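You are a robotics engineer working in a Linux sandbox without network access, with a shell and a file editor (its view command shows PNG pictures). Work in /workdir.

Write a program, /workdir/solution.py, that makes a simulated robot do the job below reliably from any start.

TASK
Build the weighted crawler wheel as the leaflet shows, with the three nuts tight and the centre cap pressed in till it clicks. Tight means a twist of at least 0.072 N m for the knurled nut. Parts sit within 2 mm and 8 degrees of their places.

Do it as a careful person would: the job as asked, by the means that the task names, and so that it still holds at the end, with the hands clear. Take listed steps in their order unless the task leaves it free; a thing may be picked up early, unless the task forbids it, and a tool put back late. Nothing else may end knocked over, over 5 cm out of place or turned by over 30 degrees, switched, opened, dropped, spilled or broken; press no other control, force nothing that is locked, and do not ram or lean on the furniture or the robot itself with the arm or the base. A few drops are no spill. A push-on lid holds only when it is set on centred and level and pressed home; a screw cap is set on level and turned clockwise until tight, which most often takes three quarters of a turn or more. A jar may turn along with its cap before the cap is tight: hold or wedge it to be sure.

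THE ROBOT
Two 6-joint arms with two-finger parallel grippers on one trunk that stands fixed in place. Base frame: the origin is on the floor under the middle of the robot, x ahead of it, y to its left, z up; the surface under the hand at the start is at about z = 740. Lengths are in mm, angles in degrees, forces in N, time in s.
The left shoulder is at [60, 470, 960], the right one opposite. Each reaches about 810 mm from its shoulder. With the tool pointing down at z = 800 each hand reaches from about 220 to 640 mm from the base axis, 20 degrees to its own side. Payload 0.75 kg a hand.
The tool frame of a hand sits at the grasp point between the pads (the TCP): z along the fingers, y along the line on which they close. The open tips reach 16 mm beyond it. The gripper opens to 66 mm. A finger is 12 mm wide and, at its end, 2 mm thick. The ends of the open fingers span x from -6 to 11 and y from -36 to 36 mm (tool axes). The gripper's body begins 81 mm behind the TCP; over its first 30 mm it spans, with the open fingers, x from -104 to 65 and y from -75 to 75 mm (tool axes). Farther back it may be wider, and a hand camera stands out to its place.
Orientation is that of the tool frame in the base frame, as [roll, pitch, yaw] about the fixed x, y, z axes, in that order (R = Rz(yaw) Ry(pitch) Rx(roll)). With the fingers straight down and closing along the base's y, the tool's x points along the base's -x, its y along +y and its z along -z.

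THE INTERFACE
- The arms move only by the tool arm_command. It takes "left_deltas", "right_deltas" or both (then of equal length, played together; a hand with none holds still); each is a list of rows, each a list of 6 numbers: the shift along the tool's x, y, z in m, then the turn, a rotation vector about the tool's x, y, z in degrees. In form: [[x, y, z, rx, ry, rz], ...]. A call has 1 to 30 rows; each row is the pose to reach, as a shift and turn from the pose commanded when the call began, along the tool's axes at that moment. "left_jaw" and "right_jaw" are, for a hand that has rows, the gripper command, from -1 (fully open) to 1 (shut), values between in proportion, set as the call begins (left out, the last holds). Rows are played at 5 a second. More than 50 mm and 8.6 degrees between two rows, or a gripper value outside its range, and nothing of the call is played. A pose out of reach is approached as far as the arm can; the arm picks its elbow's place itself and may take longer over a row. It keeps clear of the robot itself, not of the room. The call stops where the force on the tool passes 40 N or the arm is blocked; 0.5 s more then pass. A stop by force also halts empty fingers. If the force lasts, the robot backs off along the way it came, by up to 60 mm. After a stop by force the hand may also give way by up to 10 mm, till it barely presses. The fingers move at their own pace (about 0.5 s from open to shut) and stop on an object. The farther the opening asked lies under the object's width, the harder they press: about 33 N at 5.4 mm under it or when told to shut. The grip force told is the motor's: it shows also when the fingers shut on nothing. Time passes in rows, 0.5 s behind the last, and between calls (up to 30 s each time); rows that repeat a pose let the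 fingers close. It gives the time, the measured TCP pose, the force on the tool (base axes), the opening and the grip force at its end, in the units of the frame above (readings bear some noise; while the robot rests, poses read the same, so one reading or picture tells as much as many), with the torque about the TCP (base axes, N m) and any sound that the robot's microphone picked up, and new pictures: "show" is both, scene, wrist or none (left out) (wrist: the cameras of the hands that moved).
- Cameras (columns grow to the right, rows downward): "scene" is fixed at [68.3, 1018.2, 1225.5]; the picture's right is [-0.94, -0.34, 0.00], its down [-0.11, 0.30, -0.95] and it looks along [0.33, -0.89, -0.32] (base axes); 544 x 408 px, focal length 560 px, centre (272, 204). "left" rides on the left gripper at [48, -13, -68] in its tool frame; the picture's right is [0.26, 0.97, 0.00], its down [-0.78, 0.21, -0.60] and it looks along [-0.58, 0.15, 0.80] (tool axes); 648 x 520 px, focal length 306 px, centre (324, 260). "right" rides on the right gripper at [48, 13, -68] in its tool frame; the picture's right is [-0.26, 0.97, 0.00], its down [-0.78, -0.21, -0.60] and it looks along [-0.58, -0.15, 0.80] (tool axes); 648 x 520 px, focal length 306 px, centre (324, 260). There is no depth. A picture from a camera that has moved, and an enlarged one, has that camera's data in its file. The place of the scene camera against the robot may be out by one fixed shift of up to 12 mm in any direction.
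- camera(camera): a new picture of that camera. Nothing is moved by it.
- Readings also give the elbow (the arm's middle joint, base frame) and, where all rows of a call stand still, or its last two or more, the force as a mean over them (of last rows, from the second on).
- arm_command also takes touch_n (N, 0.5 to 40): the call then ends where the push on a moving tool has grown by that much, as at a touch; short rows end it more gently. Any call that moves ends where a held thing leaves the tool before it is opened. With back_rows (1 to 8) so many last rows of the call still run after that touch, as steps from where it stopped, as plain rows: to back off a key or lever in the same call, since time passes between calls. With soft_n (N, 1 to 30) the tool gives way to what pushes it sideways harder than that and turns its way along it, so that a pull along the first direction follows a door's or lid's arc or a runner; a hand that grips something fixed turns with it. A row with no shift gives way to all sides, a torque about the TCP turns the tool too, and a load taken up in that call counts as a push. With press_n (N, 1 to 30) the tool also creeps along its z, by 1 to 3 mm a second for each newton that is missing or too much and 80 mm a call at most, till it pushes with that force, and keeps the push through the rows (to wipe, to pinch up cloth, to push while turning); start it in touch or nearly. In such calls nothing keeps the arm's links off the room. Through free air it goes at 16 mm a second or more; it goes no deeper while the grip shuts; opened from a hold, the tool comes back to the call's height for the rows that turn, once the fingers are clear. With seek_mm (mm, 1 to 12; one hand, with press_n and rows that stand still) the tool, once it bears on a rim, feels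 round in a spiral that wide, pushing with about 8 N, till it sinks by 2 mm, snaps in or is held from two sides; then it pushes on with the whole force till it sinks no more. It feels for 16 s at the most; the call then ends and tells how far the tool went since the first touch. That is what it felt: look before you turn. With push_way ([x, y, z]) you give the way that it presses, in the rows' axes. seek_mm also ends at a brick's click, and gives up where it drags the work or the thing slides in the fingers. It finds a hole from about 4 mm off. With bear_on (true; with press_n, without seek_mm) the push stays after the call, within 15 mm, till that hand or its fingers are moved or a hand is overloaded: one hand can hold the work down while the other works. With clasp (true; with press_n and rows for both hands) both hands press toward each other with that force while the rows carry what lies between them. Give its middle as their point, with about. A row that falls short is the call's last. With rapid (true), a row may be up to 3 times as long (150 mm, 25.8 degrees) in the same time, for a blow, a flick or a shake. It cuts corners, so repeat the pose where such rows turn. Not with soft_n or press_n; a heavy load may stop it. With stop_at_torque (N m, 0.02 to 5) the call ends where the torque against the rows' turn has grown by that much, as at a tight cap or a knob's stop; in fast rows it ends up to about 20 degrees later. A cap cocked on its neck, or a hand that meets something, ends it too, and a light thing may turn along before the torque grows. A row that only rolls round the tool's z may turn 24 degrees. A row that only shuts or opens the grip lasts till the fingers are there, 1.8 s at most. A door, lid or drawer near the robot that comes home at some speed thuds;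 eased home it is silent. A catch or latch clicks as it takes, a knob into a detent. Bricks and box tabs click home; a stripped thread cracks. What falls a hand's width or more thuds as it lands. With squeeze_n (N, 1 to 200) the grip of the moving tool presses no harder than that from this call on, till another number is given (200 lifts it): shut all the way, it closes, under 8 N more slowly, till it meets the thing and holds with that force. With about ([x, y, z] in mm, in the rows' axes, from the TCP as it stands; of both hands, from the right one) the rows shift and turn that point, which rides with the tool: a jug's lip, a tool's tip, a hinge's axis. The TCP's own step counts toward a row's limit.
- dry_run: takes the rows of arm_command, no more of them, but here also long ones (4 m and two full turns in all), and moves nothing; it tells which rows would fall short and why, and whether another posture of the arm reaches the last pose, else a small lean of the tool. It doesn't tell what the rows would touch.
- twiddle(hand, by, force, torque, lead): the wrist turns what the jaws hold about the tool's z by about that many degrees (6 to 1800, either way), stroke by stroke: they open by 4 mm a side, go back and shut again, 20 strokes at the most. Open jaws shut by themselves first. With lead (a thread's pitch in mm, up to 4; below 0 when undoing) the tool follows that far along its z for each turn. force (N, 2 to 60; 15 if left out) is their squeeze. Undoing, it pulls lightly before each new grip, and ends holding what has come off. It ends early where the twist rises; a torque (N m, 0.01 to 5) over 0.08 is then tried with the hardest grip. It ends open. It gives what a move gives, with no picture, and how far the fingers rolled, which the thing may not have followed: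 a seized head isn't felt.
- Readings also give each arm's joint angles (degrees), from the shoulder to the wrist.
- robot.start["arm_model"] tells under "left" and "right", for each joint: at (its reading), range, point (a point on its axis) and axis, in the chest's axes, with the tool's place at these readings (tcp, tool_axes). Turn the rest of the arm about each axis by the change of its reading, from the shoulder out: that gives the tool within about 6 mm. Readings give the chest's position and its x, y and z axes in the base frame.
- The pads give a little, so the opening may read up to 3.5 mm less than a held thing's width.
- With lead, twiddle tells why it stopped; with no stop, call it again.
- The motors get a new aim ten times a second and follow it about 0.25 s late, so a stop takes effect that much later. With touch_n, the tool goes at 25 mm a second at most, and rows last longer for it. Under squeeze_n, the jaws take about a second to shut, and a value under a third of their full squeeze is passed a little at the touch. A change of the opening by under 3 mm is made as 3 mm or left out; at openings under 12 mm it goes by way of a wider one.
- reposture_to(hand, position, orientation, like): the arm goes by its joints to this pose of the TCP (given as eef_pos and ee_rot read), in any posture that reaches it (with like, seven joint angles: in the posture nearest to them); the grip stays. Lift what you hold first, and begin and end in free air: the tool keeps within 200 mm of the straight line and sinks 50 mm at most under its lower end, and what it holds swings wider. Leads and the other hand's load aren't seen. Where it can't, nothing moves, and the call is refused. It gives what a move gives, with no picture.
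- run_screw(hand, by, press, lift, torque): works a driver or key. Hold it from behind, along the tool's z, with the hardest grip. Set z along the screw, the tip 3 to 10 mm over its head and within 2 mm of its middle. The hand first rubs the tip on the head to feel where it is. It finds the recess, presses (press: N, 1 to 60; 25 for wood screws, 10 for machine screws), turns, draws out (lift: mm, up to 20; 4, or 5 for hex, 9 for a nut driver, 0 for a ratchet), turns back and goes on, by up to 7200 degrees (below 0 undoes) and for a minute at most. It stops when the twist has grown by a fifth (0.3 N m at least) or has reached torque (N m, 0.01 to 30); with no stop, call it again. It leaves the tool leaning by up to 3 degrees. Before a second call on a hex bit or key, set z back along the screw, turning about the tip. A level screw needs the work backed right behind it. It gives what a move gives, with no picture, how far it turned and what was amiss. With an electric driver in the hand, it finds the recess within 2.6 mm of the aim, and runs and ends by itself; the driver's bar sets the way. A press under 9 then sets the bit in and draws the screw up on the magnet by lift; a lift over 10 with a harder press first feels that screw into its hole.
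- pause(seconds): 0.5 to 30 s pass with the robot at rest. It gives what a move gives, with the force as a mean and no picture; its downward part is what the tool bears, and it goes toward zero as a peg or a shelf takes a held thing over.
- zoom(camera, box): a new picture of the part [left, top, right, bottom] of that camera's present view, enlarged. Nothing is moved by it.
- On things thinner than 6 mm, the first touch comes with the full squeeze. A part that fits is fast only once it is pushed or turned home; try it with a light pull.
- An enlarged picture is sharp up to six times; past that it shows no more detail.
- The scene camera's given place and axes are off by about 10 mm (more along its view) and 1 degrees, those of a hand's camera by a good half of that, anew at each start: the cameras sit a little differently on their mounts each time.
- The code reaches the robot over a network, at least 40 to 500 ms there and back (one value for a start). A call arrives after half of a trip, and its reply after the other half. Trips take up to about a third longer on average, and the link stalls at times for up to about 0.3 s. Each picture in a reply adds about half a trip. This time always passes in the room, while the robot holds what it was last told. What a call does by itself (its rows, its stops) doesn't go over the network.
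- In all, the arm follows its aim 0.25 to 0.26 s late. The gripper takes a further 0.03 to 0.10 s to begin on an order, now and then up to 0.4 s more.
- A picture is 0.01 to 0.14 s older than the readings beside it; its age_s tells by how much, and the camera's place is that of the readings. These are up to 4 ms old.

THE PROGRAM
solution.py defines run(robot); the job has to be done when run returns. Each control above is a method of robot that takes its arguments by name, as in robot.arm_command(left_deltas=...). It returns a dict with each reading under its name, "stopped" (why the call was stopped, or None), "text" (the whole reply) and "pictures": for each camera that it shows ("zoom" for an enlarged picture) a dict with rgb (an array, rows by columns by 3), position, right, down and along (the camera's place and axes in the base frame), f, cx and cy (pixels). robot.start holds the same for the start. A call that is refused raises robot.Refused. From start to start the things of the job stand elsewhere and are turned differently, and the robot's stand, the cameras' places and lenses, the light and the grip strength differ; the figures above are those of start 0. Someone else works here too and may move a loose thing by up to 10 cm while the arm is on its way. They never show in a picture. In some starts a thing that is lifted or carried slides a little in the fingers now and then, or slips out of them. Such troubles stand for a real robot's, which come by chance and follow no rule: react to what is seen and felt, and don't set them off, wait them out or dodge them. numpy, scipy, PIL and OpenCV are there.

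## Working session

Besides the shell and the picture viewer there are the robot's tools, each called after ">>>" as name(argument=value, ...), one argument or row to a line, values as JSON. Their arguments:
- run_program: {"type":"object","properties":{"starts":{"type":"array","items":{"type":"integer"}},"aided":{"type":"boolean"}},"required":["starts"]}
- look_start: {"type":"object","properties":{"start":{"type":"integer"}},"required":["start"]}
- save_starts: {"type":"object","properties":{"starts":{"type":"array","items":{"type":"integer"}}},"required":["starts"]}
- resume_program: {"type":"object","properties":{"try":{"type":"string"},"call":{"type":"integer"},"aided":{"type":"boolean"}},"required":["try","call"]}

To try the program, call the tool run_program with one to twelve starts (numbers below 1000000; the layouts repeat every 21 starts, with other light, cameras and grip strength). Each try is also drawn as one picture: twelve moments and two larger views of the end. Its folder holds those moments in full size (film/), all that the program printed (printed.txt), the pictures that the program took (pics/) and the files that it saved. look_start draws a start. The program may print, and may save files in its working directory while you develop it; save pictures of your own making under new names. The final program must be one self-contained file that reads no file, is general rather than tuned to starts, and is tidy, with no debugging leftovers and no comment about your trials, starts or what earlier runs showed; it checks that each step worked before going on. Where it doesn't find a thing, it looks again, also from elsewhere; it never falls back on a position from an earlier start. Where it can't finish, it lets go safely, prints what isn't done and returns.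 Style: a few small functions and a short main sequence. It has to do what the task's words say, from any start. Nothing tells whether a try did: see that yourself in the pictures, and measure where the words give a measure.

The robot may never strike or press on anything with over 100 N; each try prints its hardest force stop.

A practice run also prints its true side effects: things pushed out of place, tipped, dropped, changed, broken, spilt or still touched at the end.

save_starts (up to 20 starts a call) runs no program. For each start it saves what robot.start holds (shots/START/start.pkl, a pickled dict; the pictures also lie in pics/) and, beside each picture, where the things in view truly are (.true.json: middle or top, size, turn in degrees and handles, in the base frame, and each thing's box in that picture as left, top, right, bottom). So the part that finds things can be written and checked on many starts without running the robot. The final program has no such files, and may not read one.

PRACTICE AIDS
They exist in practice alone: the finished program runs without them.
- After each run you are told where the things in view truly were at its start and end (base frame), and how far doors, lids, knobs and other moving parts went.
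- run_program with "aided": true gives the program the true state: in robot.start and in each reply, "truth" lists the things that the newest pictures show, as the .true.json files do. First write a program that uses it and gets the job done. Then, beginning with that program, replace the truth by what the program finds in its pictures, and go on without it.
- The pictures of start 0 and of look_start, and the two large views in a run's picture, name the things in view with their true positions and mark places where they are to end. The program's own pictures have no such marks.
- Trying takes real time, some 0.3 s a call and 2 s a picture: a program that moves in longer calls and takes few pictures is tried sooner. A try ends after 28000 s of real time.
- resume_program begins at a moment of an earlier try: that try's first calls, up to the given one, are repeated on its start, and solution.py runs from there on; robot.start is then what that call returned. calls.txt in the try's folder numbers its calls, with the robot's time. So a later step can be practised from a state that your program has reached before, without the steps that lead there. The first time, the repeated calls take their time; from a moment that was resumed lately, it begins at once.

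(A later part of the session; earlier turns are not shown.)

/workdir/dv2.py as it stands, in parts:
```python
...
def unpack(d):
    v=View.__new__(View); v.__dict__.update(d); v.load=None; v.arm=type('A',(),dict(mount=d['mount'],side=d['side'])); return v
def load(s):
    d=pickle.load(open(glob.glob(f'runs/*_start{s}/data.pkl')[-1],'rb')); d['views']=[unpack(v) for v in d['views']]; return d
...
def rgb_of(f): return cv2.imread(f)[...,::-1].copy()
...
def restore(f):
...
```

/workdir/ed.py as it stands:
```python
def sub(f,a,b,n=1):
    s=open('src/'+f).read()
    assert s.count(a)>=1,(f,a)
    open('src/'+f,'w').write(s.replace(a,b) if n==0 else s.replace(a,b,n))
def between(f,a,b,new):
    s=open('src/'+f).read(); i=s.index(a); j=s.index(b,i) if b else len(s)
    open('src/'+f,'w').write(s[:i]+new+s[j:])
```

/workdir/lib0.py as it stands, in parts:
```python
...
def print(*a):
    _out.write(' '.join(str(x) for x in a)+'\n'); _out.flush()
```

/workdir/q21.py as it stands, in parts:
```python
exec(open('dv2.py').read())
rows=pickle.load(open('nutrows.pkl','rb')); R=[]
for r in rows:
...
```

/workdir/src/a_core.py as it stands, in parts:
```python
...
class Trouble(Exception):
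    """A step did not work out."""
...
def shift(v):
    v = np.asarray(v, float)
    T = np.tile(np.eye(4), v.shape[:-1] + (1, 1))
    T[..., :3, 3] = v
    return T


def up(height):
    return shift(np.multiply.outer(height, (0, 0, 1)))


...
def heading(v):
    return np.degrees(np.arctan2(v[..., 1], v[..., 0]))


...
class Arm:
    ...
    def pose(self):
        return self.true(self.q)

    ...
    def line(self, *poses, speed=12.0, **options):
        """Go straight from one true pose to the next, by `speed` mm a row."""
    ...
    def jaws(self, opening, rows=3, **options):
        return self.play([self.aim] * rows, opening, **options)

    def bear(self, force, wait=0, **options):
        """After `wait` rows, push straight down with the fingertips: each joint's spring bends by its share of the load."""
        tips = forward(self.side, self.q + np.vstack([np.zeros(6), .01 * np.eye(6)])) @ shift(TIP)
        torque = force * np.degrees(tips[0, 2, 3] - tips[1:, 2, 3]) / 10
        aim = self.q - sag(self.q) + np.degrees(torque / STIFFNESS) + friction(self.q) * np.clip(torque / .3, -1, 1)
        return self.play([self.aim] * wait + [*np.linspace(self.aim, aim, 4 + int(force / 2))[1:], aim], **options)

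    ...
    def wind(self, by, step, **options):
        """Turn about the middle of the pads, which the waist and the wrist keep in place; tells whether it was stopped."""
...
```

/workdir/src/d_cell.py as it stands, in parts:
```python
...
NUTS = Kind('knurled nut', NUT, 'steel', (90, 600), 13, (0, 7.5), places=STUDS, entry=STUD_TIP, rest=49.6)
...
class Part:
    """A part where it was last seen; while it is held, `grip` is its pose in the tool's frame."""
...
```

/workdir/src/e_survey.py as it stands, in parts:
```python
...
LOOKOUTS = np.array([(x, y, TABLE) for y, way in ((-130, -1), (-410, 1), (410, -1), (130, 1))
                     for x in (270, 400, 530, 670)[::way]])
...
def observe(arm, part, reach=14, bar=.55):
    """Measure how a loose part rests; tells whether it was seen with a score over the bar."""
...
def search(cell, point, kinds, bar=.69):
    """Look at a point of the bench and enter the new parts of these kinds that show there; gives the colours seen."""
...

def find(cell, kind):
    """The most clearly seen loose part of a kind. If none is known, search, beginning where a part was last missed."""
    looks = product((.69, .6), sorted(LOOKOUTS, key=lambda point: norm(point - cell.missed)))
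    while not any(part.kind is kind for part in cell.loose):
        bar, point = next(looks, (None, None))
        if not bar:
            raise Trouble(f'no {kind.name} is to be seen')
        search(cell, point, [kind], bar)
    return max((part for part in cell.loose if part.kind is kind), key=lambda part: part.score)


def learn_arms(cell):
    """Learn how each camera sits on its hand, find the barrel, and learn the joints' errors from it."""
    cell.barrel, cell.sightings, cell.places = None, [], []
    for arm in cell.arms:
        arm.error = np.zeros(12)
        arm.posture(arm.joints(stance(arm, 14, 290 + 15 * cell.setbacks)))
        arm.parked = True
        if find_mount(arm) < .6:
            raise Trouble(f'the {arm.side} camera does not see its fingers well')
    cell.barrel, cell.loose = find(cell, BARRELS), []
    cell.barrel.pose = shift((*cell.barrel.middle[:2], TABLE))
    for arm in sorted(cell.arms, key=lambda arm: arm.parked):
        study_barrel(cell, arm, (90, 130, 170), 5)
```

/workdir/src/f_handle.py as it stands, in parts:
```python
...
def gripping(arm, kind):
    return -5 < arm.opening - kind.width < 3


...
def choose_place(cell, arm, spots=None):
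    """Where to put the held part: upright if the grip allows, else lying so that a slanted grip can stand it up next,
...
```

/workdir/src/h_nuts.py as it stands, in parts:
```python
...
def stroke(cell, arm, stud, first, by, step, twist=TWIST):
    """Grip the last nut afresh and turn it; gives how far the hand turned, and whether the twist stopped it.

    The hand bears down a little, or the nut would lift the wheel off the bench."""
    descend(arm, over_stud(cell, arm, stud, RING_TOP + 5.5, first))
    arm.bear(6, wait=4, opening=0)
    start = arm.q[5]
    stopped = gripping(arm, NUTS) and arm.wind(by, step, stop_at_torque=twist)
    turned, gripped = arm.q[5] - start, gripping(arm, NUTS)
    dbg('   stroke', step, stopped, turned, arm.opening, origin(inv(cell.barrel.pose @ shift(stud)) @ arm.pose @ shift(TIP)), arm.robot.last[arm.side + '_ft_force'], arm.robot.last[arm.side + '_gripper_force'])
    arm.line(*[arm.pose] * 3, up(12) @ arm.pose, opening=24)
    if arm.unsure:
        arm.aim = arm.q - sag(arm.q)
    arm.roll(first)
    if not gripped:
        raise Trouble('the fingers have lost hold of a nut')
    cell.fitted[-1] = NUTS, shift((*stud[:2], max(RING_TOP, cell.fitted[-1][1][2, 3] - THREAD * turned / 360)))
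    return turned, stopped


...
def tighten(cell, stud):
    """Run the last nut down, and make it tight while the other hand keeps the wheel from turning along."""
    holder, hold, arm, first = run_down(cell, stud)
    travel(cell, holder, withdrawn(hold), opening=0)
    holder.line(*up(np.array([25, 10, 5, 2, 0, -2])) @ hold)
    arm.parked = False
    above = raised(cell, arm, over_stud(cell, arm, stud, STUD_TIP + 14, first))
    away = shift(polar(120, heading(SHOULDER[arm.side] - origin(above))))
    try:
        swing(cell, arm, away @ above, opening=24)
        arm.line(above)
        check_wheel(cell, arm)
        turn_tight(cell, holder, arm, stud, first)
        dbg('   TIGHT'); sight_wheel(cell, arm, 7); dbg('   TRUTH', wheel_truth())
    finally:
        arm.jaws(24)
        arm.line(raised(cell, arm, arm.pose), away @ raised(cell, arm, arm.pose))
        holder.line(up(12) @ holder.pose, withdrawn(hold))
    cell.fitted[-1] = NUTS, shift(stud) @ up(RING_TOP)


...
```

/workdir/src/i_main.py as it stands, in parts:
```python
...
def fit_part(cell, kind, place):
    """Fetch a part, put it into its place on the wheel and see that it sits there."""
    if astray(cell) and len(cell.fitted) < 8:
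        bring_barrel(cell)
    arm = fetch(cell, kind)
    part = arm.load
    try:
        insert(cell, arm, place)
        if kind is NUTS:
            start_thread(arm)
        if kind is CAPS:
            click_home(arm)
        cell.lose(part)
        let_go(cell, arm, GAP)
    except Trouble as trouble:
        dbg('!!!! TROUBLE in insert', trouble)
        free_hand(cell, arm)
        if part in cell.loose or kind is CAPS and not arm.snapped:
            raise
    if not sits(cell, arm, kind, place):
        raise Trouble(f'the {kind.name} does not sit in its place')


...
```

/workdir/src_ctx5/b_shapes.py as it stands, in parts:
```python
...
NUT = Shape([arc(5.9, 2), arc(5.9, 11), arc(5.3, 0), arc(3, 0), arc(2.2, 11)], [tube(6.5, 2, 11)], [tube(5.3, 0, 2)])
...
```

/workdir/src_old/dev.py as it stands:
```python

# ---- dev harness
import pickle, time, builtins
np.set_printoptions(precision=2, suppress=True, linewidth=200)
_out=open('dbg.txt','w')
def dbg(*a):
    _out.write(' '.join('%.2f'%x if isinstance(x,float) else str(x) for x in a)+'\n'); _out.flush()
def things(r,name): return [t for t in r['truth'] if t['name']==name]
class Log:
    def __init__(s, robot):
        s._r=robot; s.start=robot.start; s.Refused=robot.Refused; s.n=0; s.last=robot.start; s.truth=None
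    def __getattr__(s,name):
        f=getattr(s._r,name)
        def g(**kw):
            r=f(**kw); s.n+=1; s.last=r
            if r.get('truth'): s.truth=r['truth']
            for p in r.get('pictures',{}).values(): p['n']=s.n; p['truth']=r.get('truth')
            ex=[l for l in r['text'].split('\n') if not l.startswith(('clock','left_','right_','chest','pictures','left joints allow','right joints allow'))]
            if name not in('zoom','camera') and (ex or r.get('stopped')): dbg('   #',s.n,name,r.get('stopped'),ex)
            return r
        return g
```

View /workdir/v/a.png

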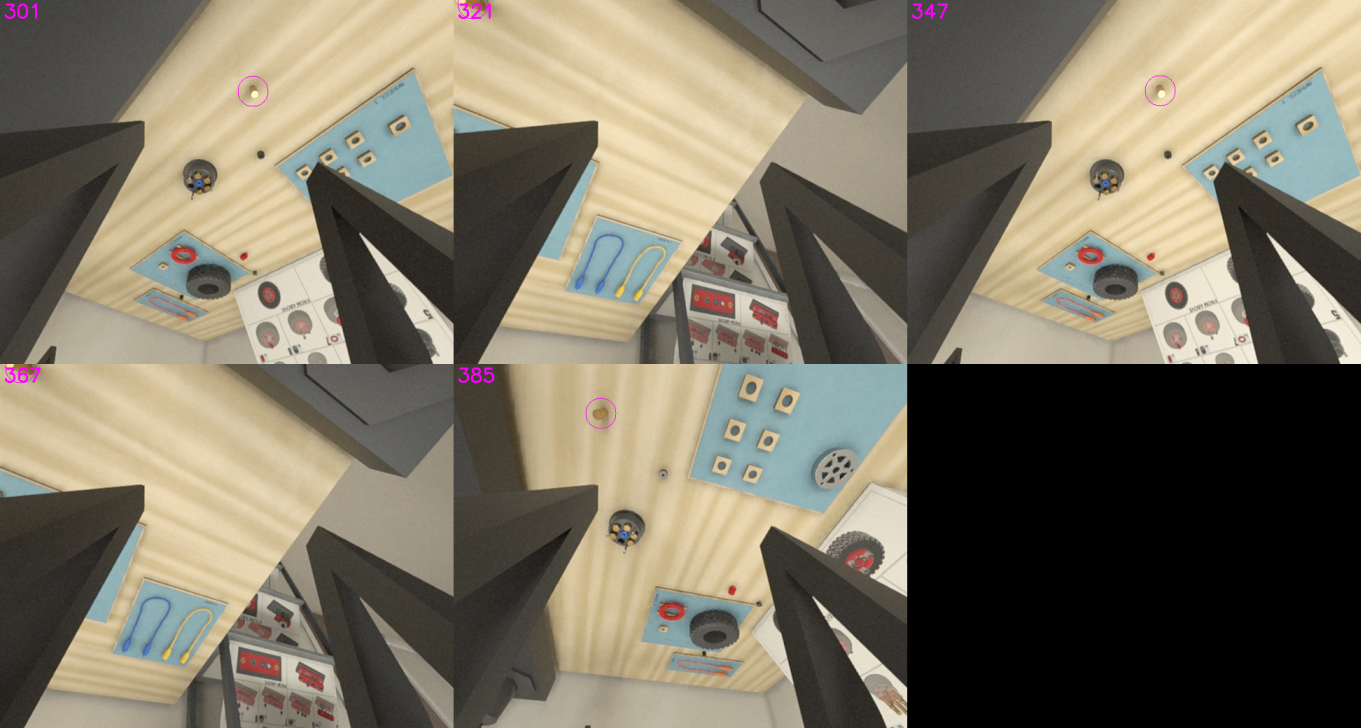

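```bash
cd /workdir && python - <<'E'
exec(open('ed.py').read())
sub('h_nuts.py',"""    arm.bear(6, wait=4, opening=0)
    start = arm.q[5]
    stopped = gripping(arm, NUTS) and arm.wind(by, step, stop_at_torque=twist)
    turned, gripped = arm.q[5] - start, gripping(arm, NUTS)
    dbg(""","""    try:
        arm.bear(6, wait=4, opening=0)
        start = arm.q[5]
        stopped = gripping(arm, NUTS) and arm.wind(by, step, stop_at_torque=twist)
        turned, gripped = arm.q[5] - start, gripping(arm, NUTS)
        dbg(""")
sub('h_nuts.py',"""    arm.line(*[arm.pose] * 3, up(12) @ arm.pose, opening=24)
""","""    finally:
        arm.line(*[arm.pose] * 3, up(12) @ arm.pose, opening=24)
""")
sub('h_nuts.py',"        arm.jaws(24)\n","")
between('e_survey.py','def find(','def learn_arms','''def find(cell, kind):
    """The most clearly seen loose part of a kind. If none is known, search, beginning where a part was last missed."""
    for bar in .69, .6:
        for point in [None, *sorted(LOOKOUTS, key=lambda point: norm(point - cell.missed))]:
            if point is not None:
                search(cell, point, [kind], bar)
            known = [part for part in cell.loose if part.kind is kind]
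            if known:
                return max(known, key=lambda part: part.score)
        cell.setbacks += 1
    raise Trouble(f'no {kind.name} is to be seen')


''')
sub('i_main.py',"""        except Trouble as trouble:
            dbg('!!!! TROUBLE', trouble""","""        except (Trouble, ValueError) as trouble:
            dbg('!!!! TROUBLE', trouble""")
sub('i_main.py',"""    except Trouble as trouble:
        print(""","""    except (Trouble, ValueError) as trouble:
        print(""")
E
cat > q24.py <<'E'
exec(open('dv2.py').read())
c=restore('runs/030_start124/ck_*_s13.txt'); a=c.arms[1]; p=[p for p in c.loose if p.kind is NUTS][0]; p.grip=inv(NUTS.grips[110]); a.load=p
try: print(choose_place(c,a,np.zeros((0,3))) is p.pose)
except Exception as e: print(repr(e))
a.load=None
def dbg(*a): print(*[('%.2f'%x if isinstance(x,float) else x) for x in a])
rows=[r for r in pickle.load(open('nutrows.pkl','rb')) if r['run']=='030_start124' and r['dist']<25 and r['tilt']>45][:14]
for r in rows:
    def snap(*_):
        v=unpack(r['d']); v.rgb=rgb_of(r['f']); v.arm.wood=[x for x in c.arms if x.side==r['d']['side']][0].wood; return v
    t=time.time(); p=Part(NUTS,shift(r['prev']-NUT.middle)); observe(a,p); print('     ',r['truth'],heading(p.pose[:,2]).round(),round(time.time()-t,1))
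E
python q24.py
```

```text
True
   observe knurled nut right 0.94 0.90 [ 404.74 -120.95  742.24] [ 1.1   1.28 -6.26] 88.93 None
      [ 402. -122.  746.] 172.0 0.3
   observe knurled nut right 0.77 0.71 [ 404.44 -122.5   744.42] [ 0.28 -1.17 -0.18] 91.02 None
      [ 402. -122.  746.] 172.0 0.3
   observe knurled nut right 0.61 0.86 [ 403.9  -122.04  745.01] [-1.84  1.47 10.43] 89.39 None
      [ 402. -122.  746.] 172.0 0.9
   observe knurled nut right 0.73 0.69 [ 404.56 -122.11  743.72] [-1.81 -3.34 12.03] 92.23 None
      [ 402. -122.  746.] 172.0 0.3
   observe knurled nut right 0.56 0.86 [ 403.94 -121.96  744.63] [-2.09  0.67 12.07] 89.33 None
      [ 402. -122.  746.] 172.0 0.9
   observe knurled nut right 0.63 0.81 [ 403.89 -122.07  745.07] [-4.48 -6.24 15.11] 89.23 None
      [ 402. -122.  746.] 172.0 1.0
   observe knurled nut right 0.76 0.77 [ 404.48 -121.33  741.54] [ 1.2   3.27 -6.96] 94.82 None
      [ 402. -122.  746.] 170.0 0.3
   observe knurled nut right 0.63 0.85 [ 403.95 -122.25  745.16] [ 0.72  3.88 -0.02] 89.01 None
      [ 402. -122.  746.] 173.0 0.9
   observe knurled nut right 0.64 0.86 [ 403.72 -122.12  744.98] [-2.24 -0.03 10.63] 89.37 None
      [ 402. -122.  746.] 172.0 1.0
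   observe knurled nut right 0.62 0.84 [ 403.68 -122.36  745.12] [-2.33 -2.63  8.69] 89.32 None
      [ 402. -122.  746.] 172.0 0.9
   observe knurled nut right 0.80 0.69 [ 403.69 -121.55  745.74] [-0.33 -0.52  6.47] 84.66 None
      [ 402. -122.  746.] -9.0 0.4
   observe knurled nut right 0.65 0.77 [ 404.41 -122.37  743.82] [ 0.97 -1.11 -0.82] 93.27 None
      [ 402. -122.  746.] 172.0 0.9
   observe knurled nut right 0.68 0.75 [ 404.31 -122.04  743.02] [ 1.33  2.81 -5.48] 94.51 None
      [ 402. -122.  746.] 170.0 0.9
   observe knurled nut right 0.81 0.74 [ 403.55 -122.49  745.34] [-0.43  1.67 -3.16] 90.92 None
      [ 402. -122.  746.] 173.0 0.3
```

```bash
cd /workdir; ls; ls src; wc -l src/*.py; cat mk.sh
```

```text
__pycache__
an1.py
an2.py
an3.py
an4.py
an5.py
an6.py
an7.py
an8.py
barrelobs.pkl
ctl.pkl
dv.py
dv2.py
ed.py
exp1.py
f0.py
f1.py
f2.py
fingerfit.pkl
fingerpics.pkl
h_nuts_old.py
kin.py
lib0.py
m1.py
m2.py
m3.py
meas.py
mk.sh
mo.sh
mont.py
nutrows.pkl
o1.py
o2.py
o3.py
o4.py
o5.py
off.py
off2.py
pics
q1.py
q10.py
q11.py
q12.py
q13.py
q14.py
q15.py
q16.py
q17.py
q18.py
q19.py
q2.py
q20.py
q21.py
q22.py
q23.py
q24.py
q3.py
q4.py
q5.py
q6.py
q7.py
q8.py
q9.py
rf.py
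rf2.py
rows.pkl
runs
s0.py
shots
solution.py
src
src_ctx4
src_ctx5
src_old
st1.py
st2.py
start0
surveypics.pkl
t1.py
t2.py
t3.py
t4.py
t5.py
t6.py
tab.py
tones.pkl
v
a_core.py
b_shapes.py
c_vision.py
d_cell.py
dev.py
devdraw.py
e_survey.py
f_handle.py
g_build.py
h_nuts.py
i_main.py
  272 src/a_core.py
  152 src/b_shapes.py
  151 src/c_vision.py
  242 src/d_cell.py
   58 src/dev.py
   11 src/devdraw.py
  211 src/e_survey.py
  205 src/f_handle.py
  152 src/g_build.py
  156 src/h_nuts.py
   77 src/i_main.py
 1687 total
#!/bin/bash
# mk.sh STOP [checkpoint files]
cat src/[a-i]_*.py src/dev.py src/devdraw.py > solution.py; echo "STOP=$1" >> solution.py; shift
if [ -n "$1" ]; then echo "STATE='$(for f in "$@"; do cat $f; echo -n ' '; done)'" >> solution.py; fi
python -m py_compile solution.py && wc -l solution.py
```

```bash
cd /workdir; cat src/a_core.py src/b_shapes.py
```

```text
"""Builds the weighted crawler wheel with two soft arms and their hand cameras.

Lengths are in mm and angles in degrees. A pose is a 4 x 4 matrix; most helpers also take stacks of them.
"""
from contextlib import suppress
from itertools import product

import cv2
import numpy as np
from numpy.lib.stride_tricks import sliding_window_view
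from numpy.linalg import inv, norm
from scipy.optimize import least_squares
from scipy.spatial import ConvexHull
from scipy.spatial.transform import Rotation

TABLE = 740.0
BOARD = 747.0
CRUISE = 803.0
STAND = (200, 835.0)
BACK, LEAFLET_SLOPE = 620, 1.15


class Trouble(Exception):
    """A step did not work out."""


# ---------------------------------------------------------------- geometry

def shift(v):
    v = np.asarray(v, float)
    T = np.tile(np.eye(4), v.shape[:-1] + (1, 1))
    T[..., :3, 3] = v
    return T


def up(height):
    return shift(np.multiply.outer(height, (0, 0, 1)))


def turn(v):
    """The pose of a rotation vector."""
    v = np.asarray(v, float)
    T = shift(0 * v)
    T[..., :3, :3] = Rotation.from_rotvec(v.reshape(-1, 3), degrees=True).as_matrix().reshape(v.shape + (3,))
    return T


def rx(angle):
    return turn(np.multiply.outer(angle, (1, 0, 0)))


def ry(angle):
    return turn(np.multiply.outer(angle, (0, 1, 0)))


def rz(angle):
    return turn(np.multiply.outer(angle, (0, 0, 1)))


def rotvec(T):
    return Rotation.from_matrix(T[..., :3, :3]).as_rotvec(degrees=True)


def origin(T):
    return T[..., :3, 3]


def carry(T, points):
    return np.asarray(points, float) @ np.swapaxes(T[..., :3, :3], -1, -2) + origin(T)[..., None, :]


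def nudge(step, about):
    """A shift by step[:3] and a turn by step[3:] round the point `about`."""
    return shift(about + step[..., :3]) @ turn(step[..., 3:]) @ shift(-about)


def heading(v):
    return np.degrees(np.arctan2(v[..., 1], v[..., 0]))


def lean(T):
    """The angle between the pose's z axis and the vertical."""
    return np.degrees(np.arccos(np.clip(T[..., 2, 2], -1, 1)))


def polar(radius, angle, z=0.0):
    a = np.radians(angle)
    return np.stack(np.broadcast_arrays(radius * np.cos(a), radius * np.sin(a), z), -1)


def grid(*axes):
    """Every combination of the values, as one array for each axis."""
    return np.array(list(product(*axes)), float).T


# ---------------------------------------------------------------- the arms

SHOULDER = {'left': np.array([60., 470, 960]), 'right': np.array([60., -470, 960])}
UPPER_ARM, FOREARM, HAND = (59.55, 0, 300), 300, 199.7
LOWEST = np.array([-170, -60, 37, -140, 12, -168])
HIGHEST = np.array([170, 66.5, 160, 140, 120, 168])
STIFFNESS = np.array([250, 265, 250, 140, 150, 20])  # N m a radian


def forward(side, q):
    a = np.moveaxis(q, -1, 0)
    return (shift(SHOULDER[side]) @ rz(a[0]) @ ry(a[1]) @ shift(UPPER_ARM) @ ry(a[2]) @ up(FOREARM)
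            @ rz(a[3]) @ ry(a[4]) @ rz(a[5]) @ up(HAND))


def inverse(side, T):
    """The joint angles for a tool pose; out of reach, the elbow comes out straight."""
    wrist = origin(T) - HAND * T[..., :3, 2] - SHOULDER[side]
    out, high, upper = norm(wrist[..., :2], axis=-1), wrist[..., 2], norm(UPPER_ARM)
    span = np.hypot(out, high)
    rise = np.arctan2(out, high) - np.arccos(np.clip((upper**2 + span**2 - FOREARM**2) / (2 * upper * span), -1, 1))
    fore = np.degrees(np.arctan2(out - upper * np.sin(rise), high - upper * np.cos(rise)))
    shoulder = np.degrees(rise - np.arctan2(UPPER_ARM[0], UPPER_ARM[2]))
    W = ry(-fore) @ rz(-heading(wrist)) @ T
    return np.stack([heading(wrist), shoulder, fore - shoulder, heading(W[..., :2, 2]), lean(W),
                     heading(W[..., 2, :2] * (-1, 1))], -1)


def slack(q):
    """How far the joints keep from their limits, and the wrist from the robot's body; bad below zero."""
    upper, fore = np.radians(q[..., 1]), np.radians(q[..., 1] + q[..., 2])
    out = UPPER_ARM[0] * np.cos(upper) + UPPER_ARM[2] * np.sin(upper) + FOREARM * np.sin(fore)
    return np.minimum(np.minimum(q - LOWEST, HIGHEST - q).min(-1), (out - 250) / 4)


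def sag(q):
    """How far gravity pulls each joint past its command."""
    a = np.radians(np.moveaxis(q, -1, 0))
    sin, cos = np.sin(a), np.cos(a)
    fore_sin, fore_cos = np.sin(a[1] + a[2]), np.cos(a[1] + a[2])
    tool = fore_sin * cos[4] + fore_cos * cos[3] * sin[4]
    return np.stack([0 * tool, .88 * (sin[1] + .2 * cos[1]) + .53 * fore_sin + .21 * tool, .56 * fore_sin,
                     -.41 * fore_sin * sin[3] * sin[4],
                     .37 * (fore_sin * cos[3] * cos[4] + fore_cos * sin[4]), 0 * tool], -1)


def friction(q):
    """How far each joint trails its command when it moves."""
    return (.03, .14, .18, .14, .2, .13) + abs(sag(q)) * (0, .6, .45, 0, .3, 0)


def pointing(side, point, tilt=0.0, sway=0.0, spin=0.0):
    """The tool at a point, pointing down but for a tilt away from the shoulder and a sway sideways."""
    point = np.asarray(point, float)
    return shift(point) @ rz(heading(point - SHOULDER[side])) @ ry(180 - np.asarray(tilt)) @ rx(sway) @ rz(spin)


def camera_pose(picture):
    T = shift(picture['position'])
    u, _, v = np.linalg.svd(np.array([picture['right'], picture['down'], picture['along']]).T)
    T[:3, :3] = u @ v
    return T


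class Arm:
    """One arm: its readings, its last command, and what the cameras have taught about its errors."""

    def __init__(self, robot, side):
        self.robot, self.side = robot, side
        self.error, self.wood = np.zeros(12), np.zeros(3)
        self.note(robot.start)
        self.aim = self.q
        self.told_mount = self.mount = inv(forward(side, self.q)) @ camera_pose(robot.start['pictures'][side])
        self.load, self.parked, self.unsure, self.snapped, self.pair = None, True, True, False, [self]

    def note(self, reply):
        T = shift(reply[self.side + '_eef_pos'])
        T[:3, :3] = Rotation.from_euler('xyz', reply[self.side + '_ee_rot'], degrees=True).as_matrix()
        self.q, self.opening = inverse(self.side, T), reply[self.side + '_opening']
        return reply

    def true(self, q, error=None):
        """Where the tool really is at these joint readings."""
        error = self.error if error is None else error
        return forward(self.side, q + error[:6] + error[6:] * sag(q))

    def joints(self, T):
        """The joint readings at which the tool really is at T."""
        q = inverse(self.side, T) - self.error[:6]
        return q - self.error[6:] * sag(q)

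    @property
    def pose(self):
        return self.true(self.q)

    def call(self, control, aim, **options):
        """Move by one of the robot's controls. A stop sets the commands of both arms to about where they are."""
        try:
            reply = control(**options)
        except self.robot.Refused as refusal:
            raise Trouble(f'a move of the {self.side} arm was refused ({refusal})') from refusal
        self.aim, self.snapped = aim, self.snapped or 'snap' in reply['text']
        for arm in self.pair:
            arm.note(reply)
            if reply['stopped']:
                arm.aim, arm.unsure = arm.q - sag(arm.q) / 2, True
        return reply

    def posture(self, q):
        """Go by the joints to q, which also makes the command known again."""
        T = forward(self.side, q - sag(q))
        angles = Rotation.from_matrix(T[:3, :3]).as_euler('xyz', degrees=True)
        self.unsure = bool(self.call(self.robot.reposture_to, q - sag(q), hand=self.side, position=origin(T).tolist(),
                                     orientation=angles.tolist())['stopped'])

    def play(self, aims, opening=None, **options):
        """Send joint commands as rows; gives the last reply."""
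        if opening is not None:
            options[self.side + '_jaw'] = float(np.clip(1 - opening / 33, -1, 1))
        for first in range(0, len(aims), 30):
            batch = np.array(aims[first:first + 30])
            steps = inv(forward(self.side, self.aim)) @ forward(self.side, batch)
            options[self.side + '_deltas'] = np.c_[origin(steps) / 1000, rotvec(steps)].tolist()
            reply = self.call(self.robot.arm_command, batch[-1], **options)
            if reply['stopped'] and 'torque' not in reply['stopped'] or 'out of reach' in reply['text']:
                self.unsure = True
                raise Trouble(f"the {self.side} arm was stopped ({reply['stopped'] or 'out of reach'})")
        return reply

    def between(self, a, b):
        """Rows from one joint command to another, none of them too long."""
        step = inv(forward(self.side, a)) @ forward(self.side, b)
        if norm(origin(step)) < 46 and norm(rotvec(step)) < 7.5:
            return [b]
        return self.between(a, (a + b) / 2) + self.between((a + b) / 2, b)

    def follow(self, way, rest=True, **options):
        """Run through joint readings, leading each joint by its sag and friction; `rest` drops the lead at the end."""
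        way = np.vstack([self.q, way])
        aims = list(way[1:] - sag(way[1:]) + friction(way[1:]) * np.clip(np.diff(way, axis=0) / .03, -1, 1))
        aims = [self.aim] + aims + [aims[-1]] * 2 + [way[-1] - sag(way[-1])] * rest
        return self.play([row for a, b in zip(aims, aims[1:]) for row in self.between(a, b)], **options)

    def line(self, *poses, speed=12.0, **options):
        """Go straight from one true pose to the next, by `speed` mm a row."""
        way = [self.pose]
        for T in poses:
            here = way[-1]
            step = np.r_[origin(T) - origin(here), rotvec(T @ inv(here))]
            count = 1 + int(max(norm(step[:3]) / speed, norm(step[3:]) / 6))
            way += list(nudge(np.linspace(0, step, count + 1)[1:], origin(here)) @ here)
        return self.follow(self.joints(np.array(way[1:])), **options)

    def jaws(self, opening, rows=3, **options):
        return self.play([self.aim] * rows, opening, **options)

    def bear(self, force, wait=0, **options):
        """After `wait` rows, push straight down with the fingertips: each joint's spring bends by its share of the load."""
        tips = forward(self.side, self.q + np.vstack([np.zeros(6), .01 * np.eye(6)])) @ shift(TIP)
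        torque = force * np.degrees(tips[0, 2, 3] - tips[1:, 2, 3]) / 10
        aim = self.q - sag(self.q) + np.degrees(torque / STIFFNESS) + friction(self.q) * np.clip(torque / .3, -1, 1)
        return self.play([self.aim] * wait + [*np.linspace(self.aim, aim, 4 + int(force / 2))[1:], aim], **options)

    def roll(self, to):
        """Turn the last joint alone."""
        angles = np.linspace(0, to - self.aim[5], 2 + int(abs(to - self.aim[5]) / 23.5))[1:]
        rows = {self.side + '_deltas': [[0, 0, 0, 0, 0, angle] for angle in angles]}
        self.call(self.robot.arm_command, np.r_[self.aim[:5], to], **rows)

    def wind(self, by, step, **options):
        """Turn about the middle of the pads, which the waist and the wrist keep in place; tells whether it was stopped."""
        def moved(aims):
            return origin((forward(self.side, aims) - forward(self.side, self.aim)) @ shift(TIP))[:, :2]

        aims = self.aim + np.outer(np.arange(step, by, step), np.eye(6)[5])
        aims[:, (0, 4)] -= moved(aims) @ inv(moved(self.aim + np.eye(6)[[0, 4]]))
        return bool(self.play(aims, **options)['stopped'])


# ---------------------------------------------------------------- the shapes of the parts and the hand

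def arc(radius, z, centre=(0, 0, 0), start=0, stop=360):
    """Points on a level arc and their tangents."""
    count = int(4 + (10 + 2.2 * radius) * (stop - start) / 360)
    a = start + (stop - start) * (np.arange(count) + .5) / count
    return np.c_[polar(radius, a, z) + centre, polar(1, a + 90)]


def segment(a, b, count=None):
    a, b = np.array(a, float), np.array(b, float)
    count = count or int(3 + norm(b - a) / 1.8)
    return np.c_[np.linspace(a, b, count + 2)[1:-1], np.tile((b - a) / norm(b - a), (count, 1))]


def hexagon(flats, z):
    return [segment(polar(flats / 3**.5, a, z), polar(flats / 3**.5, a + 60, z)) for a in range(0, 360, 60)]


def tube(radius, bottom, top, bore=0.0, at=(0, 0, 0)):
    return np.array([at[0], at[1], bore, radius, bottom, top])


def behind_tube(points, eye, solid, margin):
    """Which points a tube, grown by the margin, hides from the eye."""
    bore, radius, bottom, top = solid[2:] + margin * np.array([-1, 1, -1, 1])
    ray, off = eye - points, points[:, :2] - solid[:2]
    ends = np.sort(np.clip((np.array([[bottom], [top]]) - points[:, 2]) / (ray[:, 2] + 1e-9), 0, 1), 0)
    nearest = np.clip(-(off * ray[:, :2]).sum(1) / (ray[:, :2]**2).sum(1), *ends)
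    away = [norm(off + t[:, None] * ray[:, :2], axis=1) for t in (nearest, *ends)]
    return (ends[1] > ends[0]) & (away[0] < radius) & (np.maximum(away[1], away[2]) > bore)


class Shape:
    """Edges to look for, tubes whose outlines count as edges too, and cores that only hide things."""

    def __init__(self, edges, tubes=(), cores=()):
        self.fixed, self.tubes, self.cores = np.vstack(edges), list(tubes), list(tubes) + list(cores)
        self.radius = norm(self.fixed[:, :2], axis=1).max()
        self.height = self.fixed[:, 2].max()
        self.middle = np.array([0, 0, self.height / 2])
        self.pieces = [np.vstack([arc(r, z, (x, y, 0))[::3, :3] for z in ends]) for x, y, _, r, *ends in self.cores]
        self.skin = np.vstack(self.pieces or [0])

    def hides(self, points, eye, margin):
        hidden = np.zeros(len(points), bool)
        for solid in self.cores:
            hidden |= behind_tube(points, eye, solid, margin)
        return hidden

    def edges(self, eye):
        """The points and tangents that an eye, given in the shape's own frame, can see."""
        found = [self.fixed]
        for x, y, _, radius, bottom, top in self.tubes:
            toward = eye[:2] - (x, y)
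            half = np.degrees(np.arccos(min(1, radius / norm(toward))))
            found += [segment(polar(radius, a, bottom) + (x, y, 0), polar(radius, a, top) + (x, y, 0))
                      for a in heading(toward) + np.array([half, -half]) if half > 35]
        found = np.vstack(found)
        return found[~self.hides(found[:, :3], eye, -.06)]


STUDS = polar(23, np.arange(0, 360, 120))
BORES = polar(17.5, np.arange(30, 390, 60))
DECK, FACE_TOP, TYRE_TOP, RING_TOP, STUD_TIP = 25.8, 39.8, 42.8, 45.6, 51.0
STUD_TUBES = [t for s in STUDS for t in (tube(1.8, DECK, 42, at=s), tube(2, 43, 49, at=s))]
STUD_TIPS = [arc(1.1, STUD_TIP, s) for s in STUDS]

BARREL = Shape([arc(27.27, DECK), *hexagon(12.85, DECK), *[arc(6, DECK, b) for b in BORES], *STUD_TIPS],
               STUD_TUBES, [tube(27.27, 0, DECK)])
HUB = Shape([*hexagon(12, .4), *hexagon(12, 25.4), *hexagon(11.5, 0), *hexagon(11.5, 25.8), arc(2.15, 0), arc(2.15, 25.8),
             *[segment(polar(6.93, a, 0), polar(6.93, a, 25.8), 10) for a in range(0, 360, 60)]],
            [], [tube(6.05, .4, 25.4), tube(5.8, 0, 25.8)])
SLUG = Shape([arc(5.5, .8), arc(5.5, 30.2), arc(4.7, 31), arc(4.7, 0)], [tube(5.5, .8, 30.2)], [tube(4.7, 0, 31)])
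WINDOWS = [edge for a in range(0, 360, 60) for edge in (
    arc(19, 14, start=a + 9, stop=a + 51), segment(polar(9, a + 19.5, 14), polar(19, a + 9, 14)),
    segment(polar(9, a + 40.5, 14), polar(19, a + 51, 14)))]
FACE = Shape([arc(27.3, 14), arc(27.3, 0), arc(4.9, 14), *[arc(2.5, 14, s) for s in STUDS], *WINDOWS], [tube(27.3, 0, 14)])
TYRE = Shape([arc(28.4, 38), arc(28.4, 1.5), arc(60.8, 32.7), arc(60.2, 4.6)], [],
             [tube(60.2, 4.6, 32.7, 28.7), tube(50, 1.5, 38, 28.4)])
RING = Shape([*[arc(r, z) for r in (30.9, 18.7) for z in (0, 5.8)], *[arc(2.55, 5.8, s) for s in STUDS]],
             [tube(30.9, 0, 5.8, 18.7)])
NUT = Shape([arc(5.9, 2), arc(5.9, 11), arc(5.3, 0), arc(3, 0), arc(2.2, 11)], [tube(6.5, 2, 11)], [tube(5.3, 0, 2)])
CAP = Shape([arc(7.9, 6), arc(7.9, 20), arc(5.95, 22), arc(4.45, .9), arc(3.5, 0), arc(4.45, 6)],
            [tube(7.9, 6, 20), tube(4.45, .9, 6)], [tube(5.95, 20, 22), tube(3.5, 0, .9)])


def crown(shape, T):
    """The upper edges of a shape at the pose T."""
    top = shape.fixed[shape.fixed[:, 2] > shape.height - 5.5]
    return np.c_[carry(T, top[:, :3]), top[:, 3:] @ T[:3, :3].T]


FACED = Shape([crown(FACE, up(DECK)), *STUD_TIPS], STUD_TUBES)
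RINGED = Shape([crown(RING, up(FACE_TOP)), FACED.fixed], STUD_TUBES)

TIP = np.array([3.75, 0, 16.2])
FINGER = np.array([[(8.66, 0, 16.2), (8.66, 1.87, 16.2), (-1.16, 1.87, 16.2), (-1.16, 0, 16.2)],
                   [(15.8, 3.55, -20), (15.8, 17.95, -20), (-14.23, 17.95, -20), (-14.23, 3.55, -20)],
                   [(21, 4, -37), (21, 28, -37), (-21, 28, -37), (-21, 4, -37)],
                   [(20, 4, -52), (20, 33, -52), (-25, 33, -52), (-25, 4, -52)],
                   [(8, 4, -81), (8, 33, -81), (-25, 33, -81), (-25, 4, -81)]])
FINGER_FACES = [ConvexHull(FINGER[k:k + 2].reshape(-1, 3)).equations for k in range(4)]


def behind_fingers(points, eye, opening, margin):
    """Which points the fingers hide from the eye; all in the tool's frame."""
    hidden = np.zeros(len(points), bool)
    for sign, faces in product((1, -1), FINGER_FACES):
        a, b = (((p * (1, sign, 1) - (0, opening / 2, 0)) @ faces[:, :3].T + faces[:, 3] - margin) for p in (points, eye))
        t = a / (a - b + 1e-9)
        enter, leave = np.where(a > 0, np.where(b > 0, 2, t), 0).max(1), np.where((a <= 0) & (b > 0), t, 1).min(1)
        hidden |= enter < leave
    return hidden


def off_fingers(points, opening):
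    """About how far the nearest of some points, in the tool's frame, keeps from the fingers."""
    points = np.where((0, 1, 0), abs(points) - opening / 2, points)
    return np.min([(points @ faces[:, :3].T + faces[:, 3]).max(-1) for faces in FINGER_FACES], (0, -1))


def finger_outline(opening, eye):
    """The edges of the two fingertips that stand out against the background."""
    edges = []
    for sign in (1, -1):
        tip, root = (FINGER[:2] + (0, opening / 2, 0)) * (1, sign, 1)
        edges.append(segment(tip[1], root[1]))
        if sign * eye[1] < opening / 2 - 3:
            edges += [segment(tip[0], tip[3]), segment(tip[3], root[3])]
    return Shape(edges)


def block(xs, ys, zs):
    return grid(xs, ys, zs).T


FINGER_SKIN = np.array([[np.interp(-z, -FINGER[:, 0, 2], FINGER[:, k, axis]) for axis in range(3)]
                        for z in (16.2, 13, 9, 4, -2, -10, -20, -37, -52, -81) for k in range(4)]).reshape(-1, 4, 3)
FINGER_SKIN = np.concatenate([FINGER_SKIN, (FINGER_SKIN[:, :2] + FINGER_SKIN[:, :1:-1]) / 2], 1).reshape(-1, 3)
BODY_SKIN = np.vstack([block((-32, 3, 38), np.linspace(-78, 78, 9), (-81, -115)),
                       block((38, 52, 65), (-28, -14, 0, 14, 28), (-61, -85)),
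                       block((-55, -72, -89, -106), (-34, -17, 0, 17, 34), (-103, -130)),
                       block((-35, 0, 35), (-35, 0, 35), (-150, -200))])


def hand_skin(opening):
    """Points all over the hand, in the tool's frame."""
    finger = FINGER_SKIN + (0, opening / 2, 0)
    return np.vstack([finger, finger * (1, -1, 1), BODY_SKIN])
```

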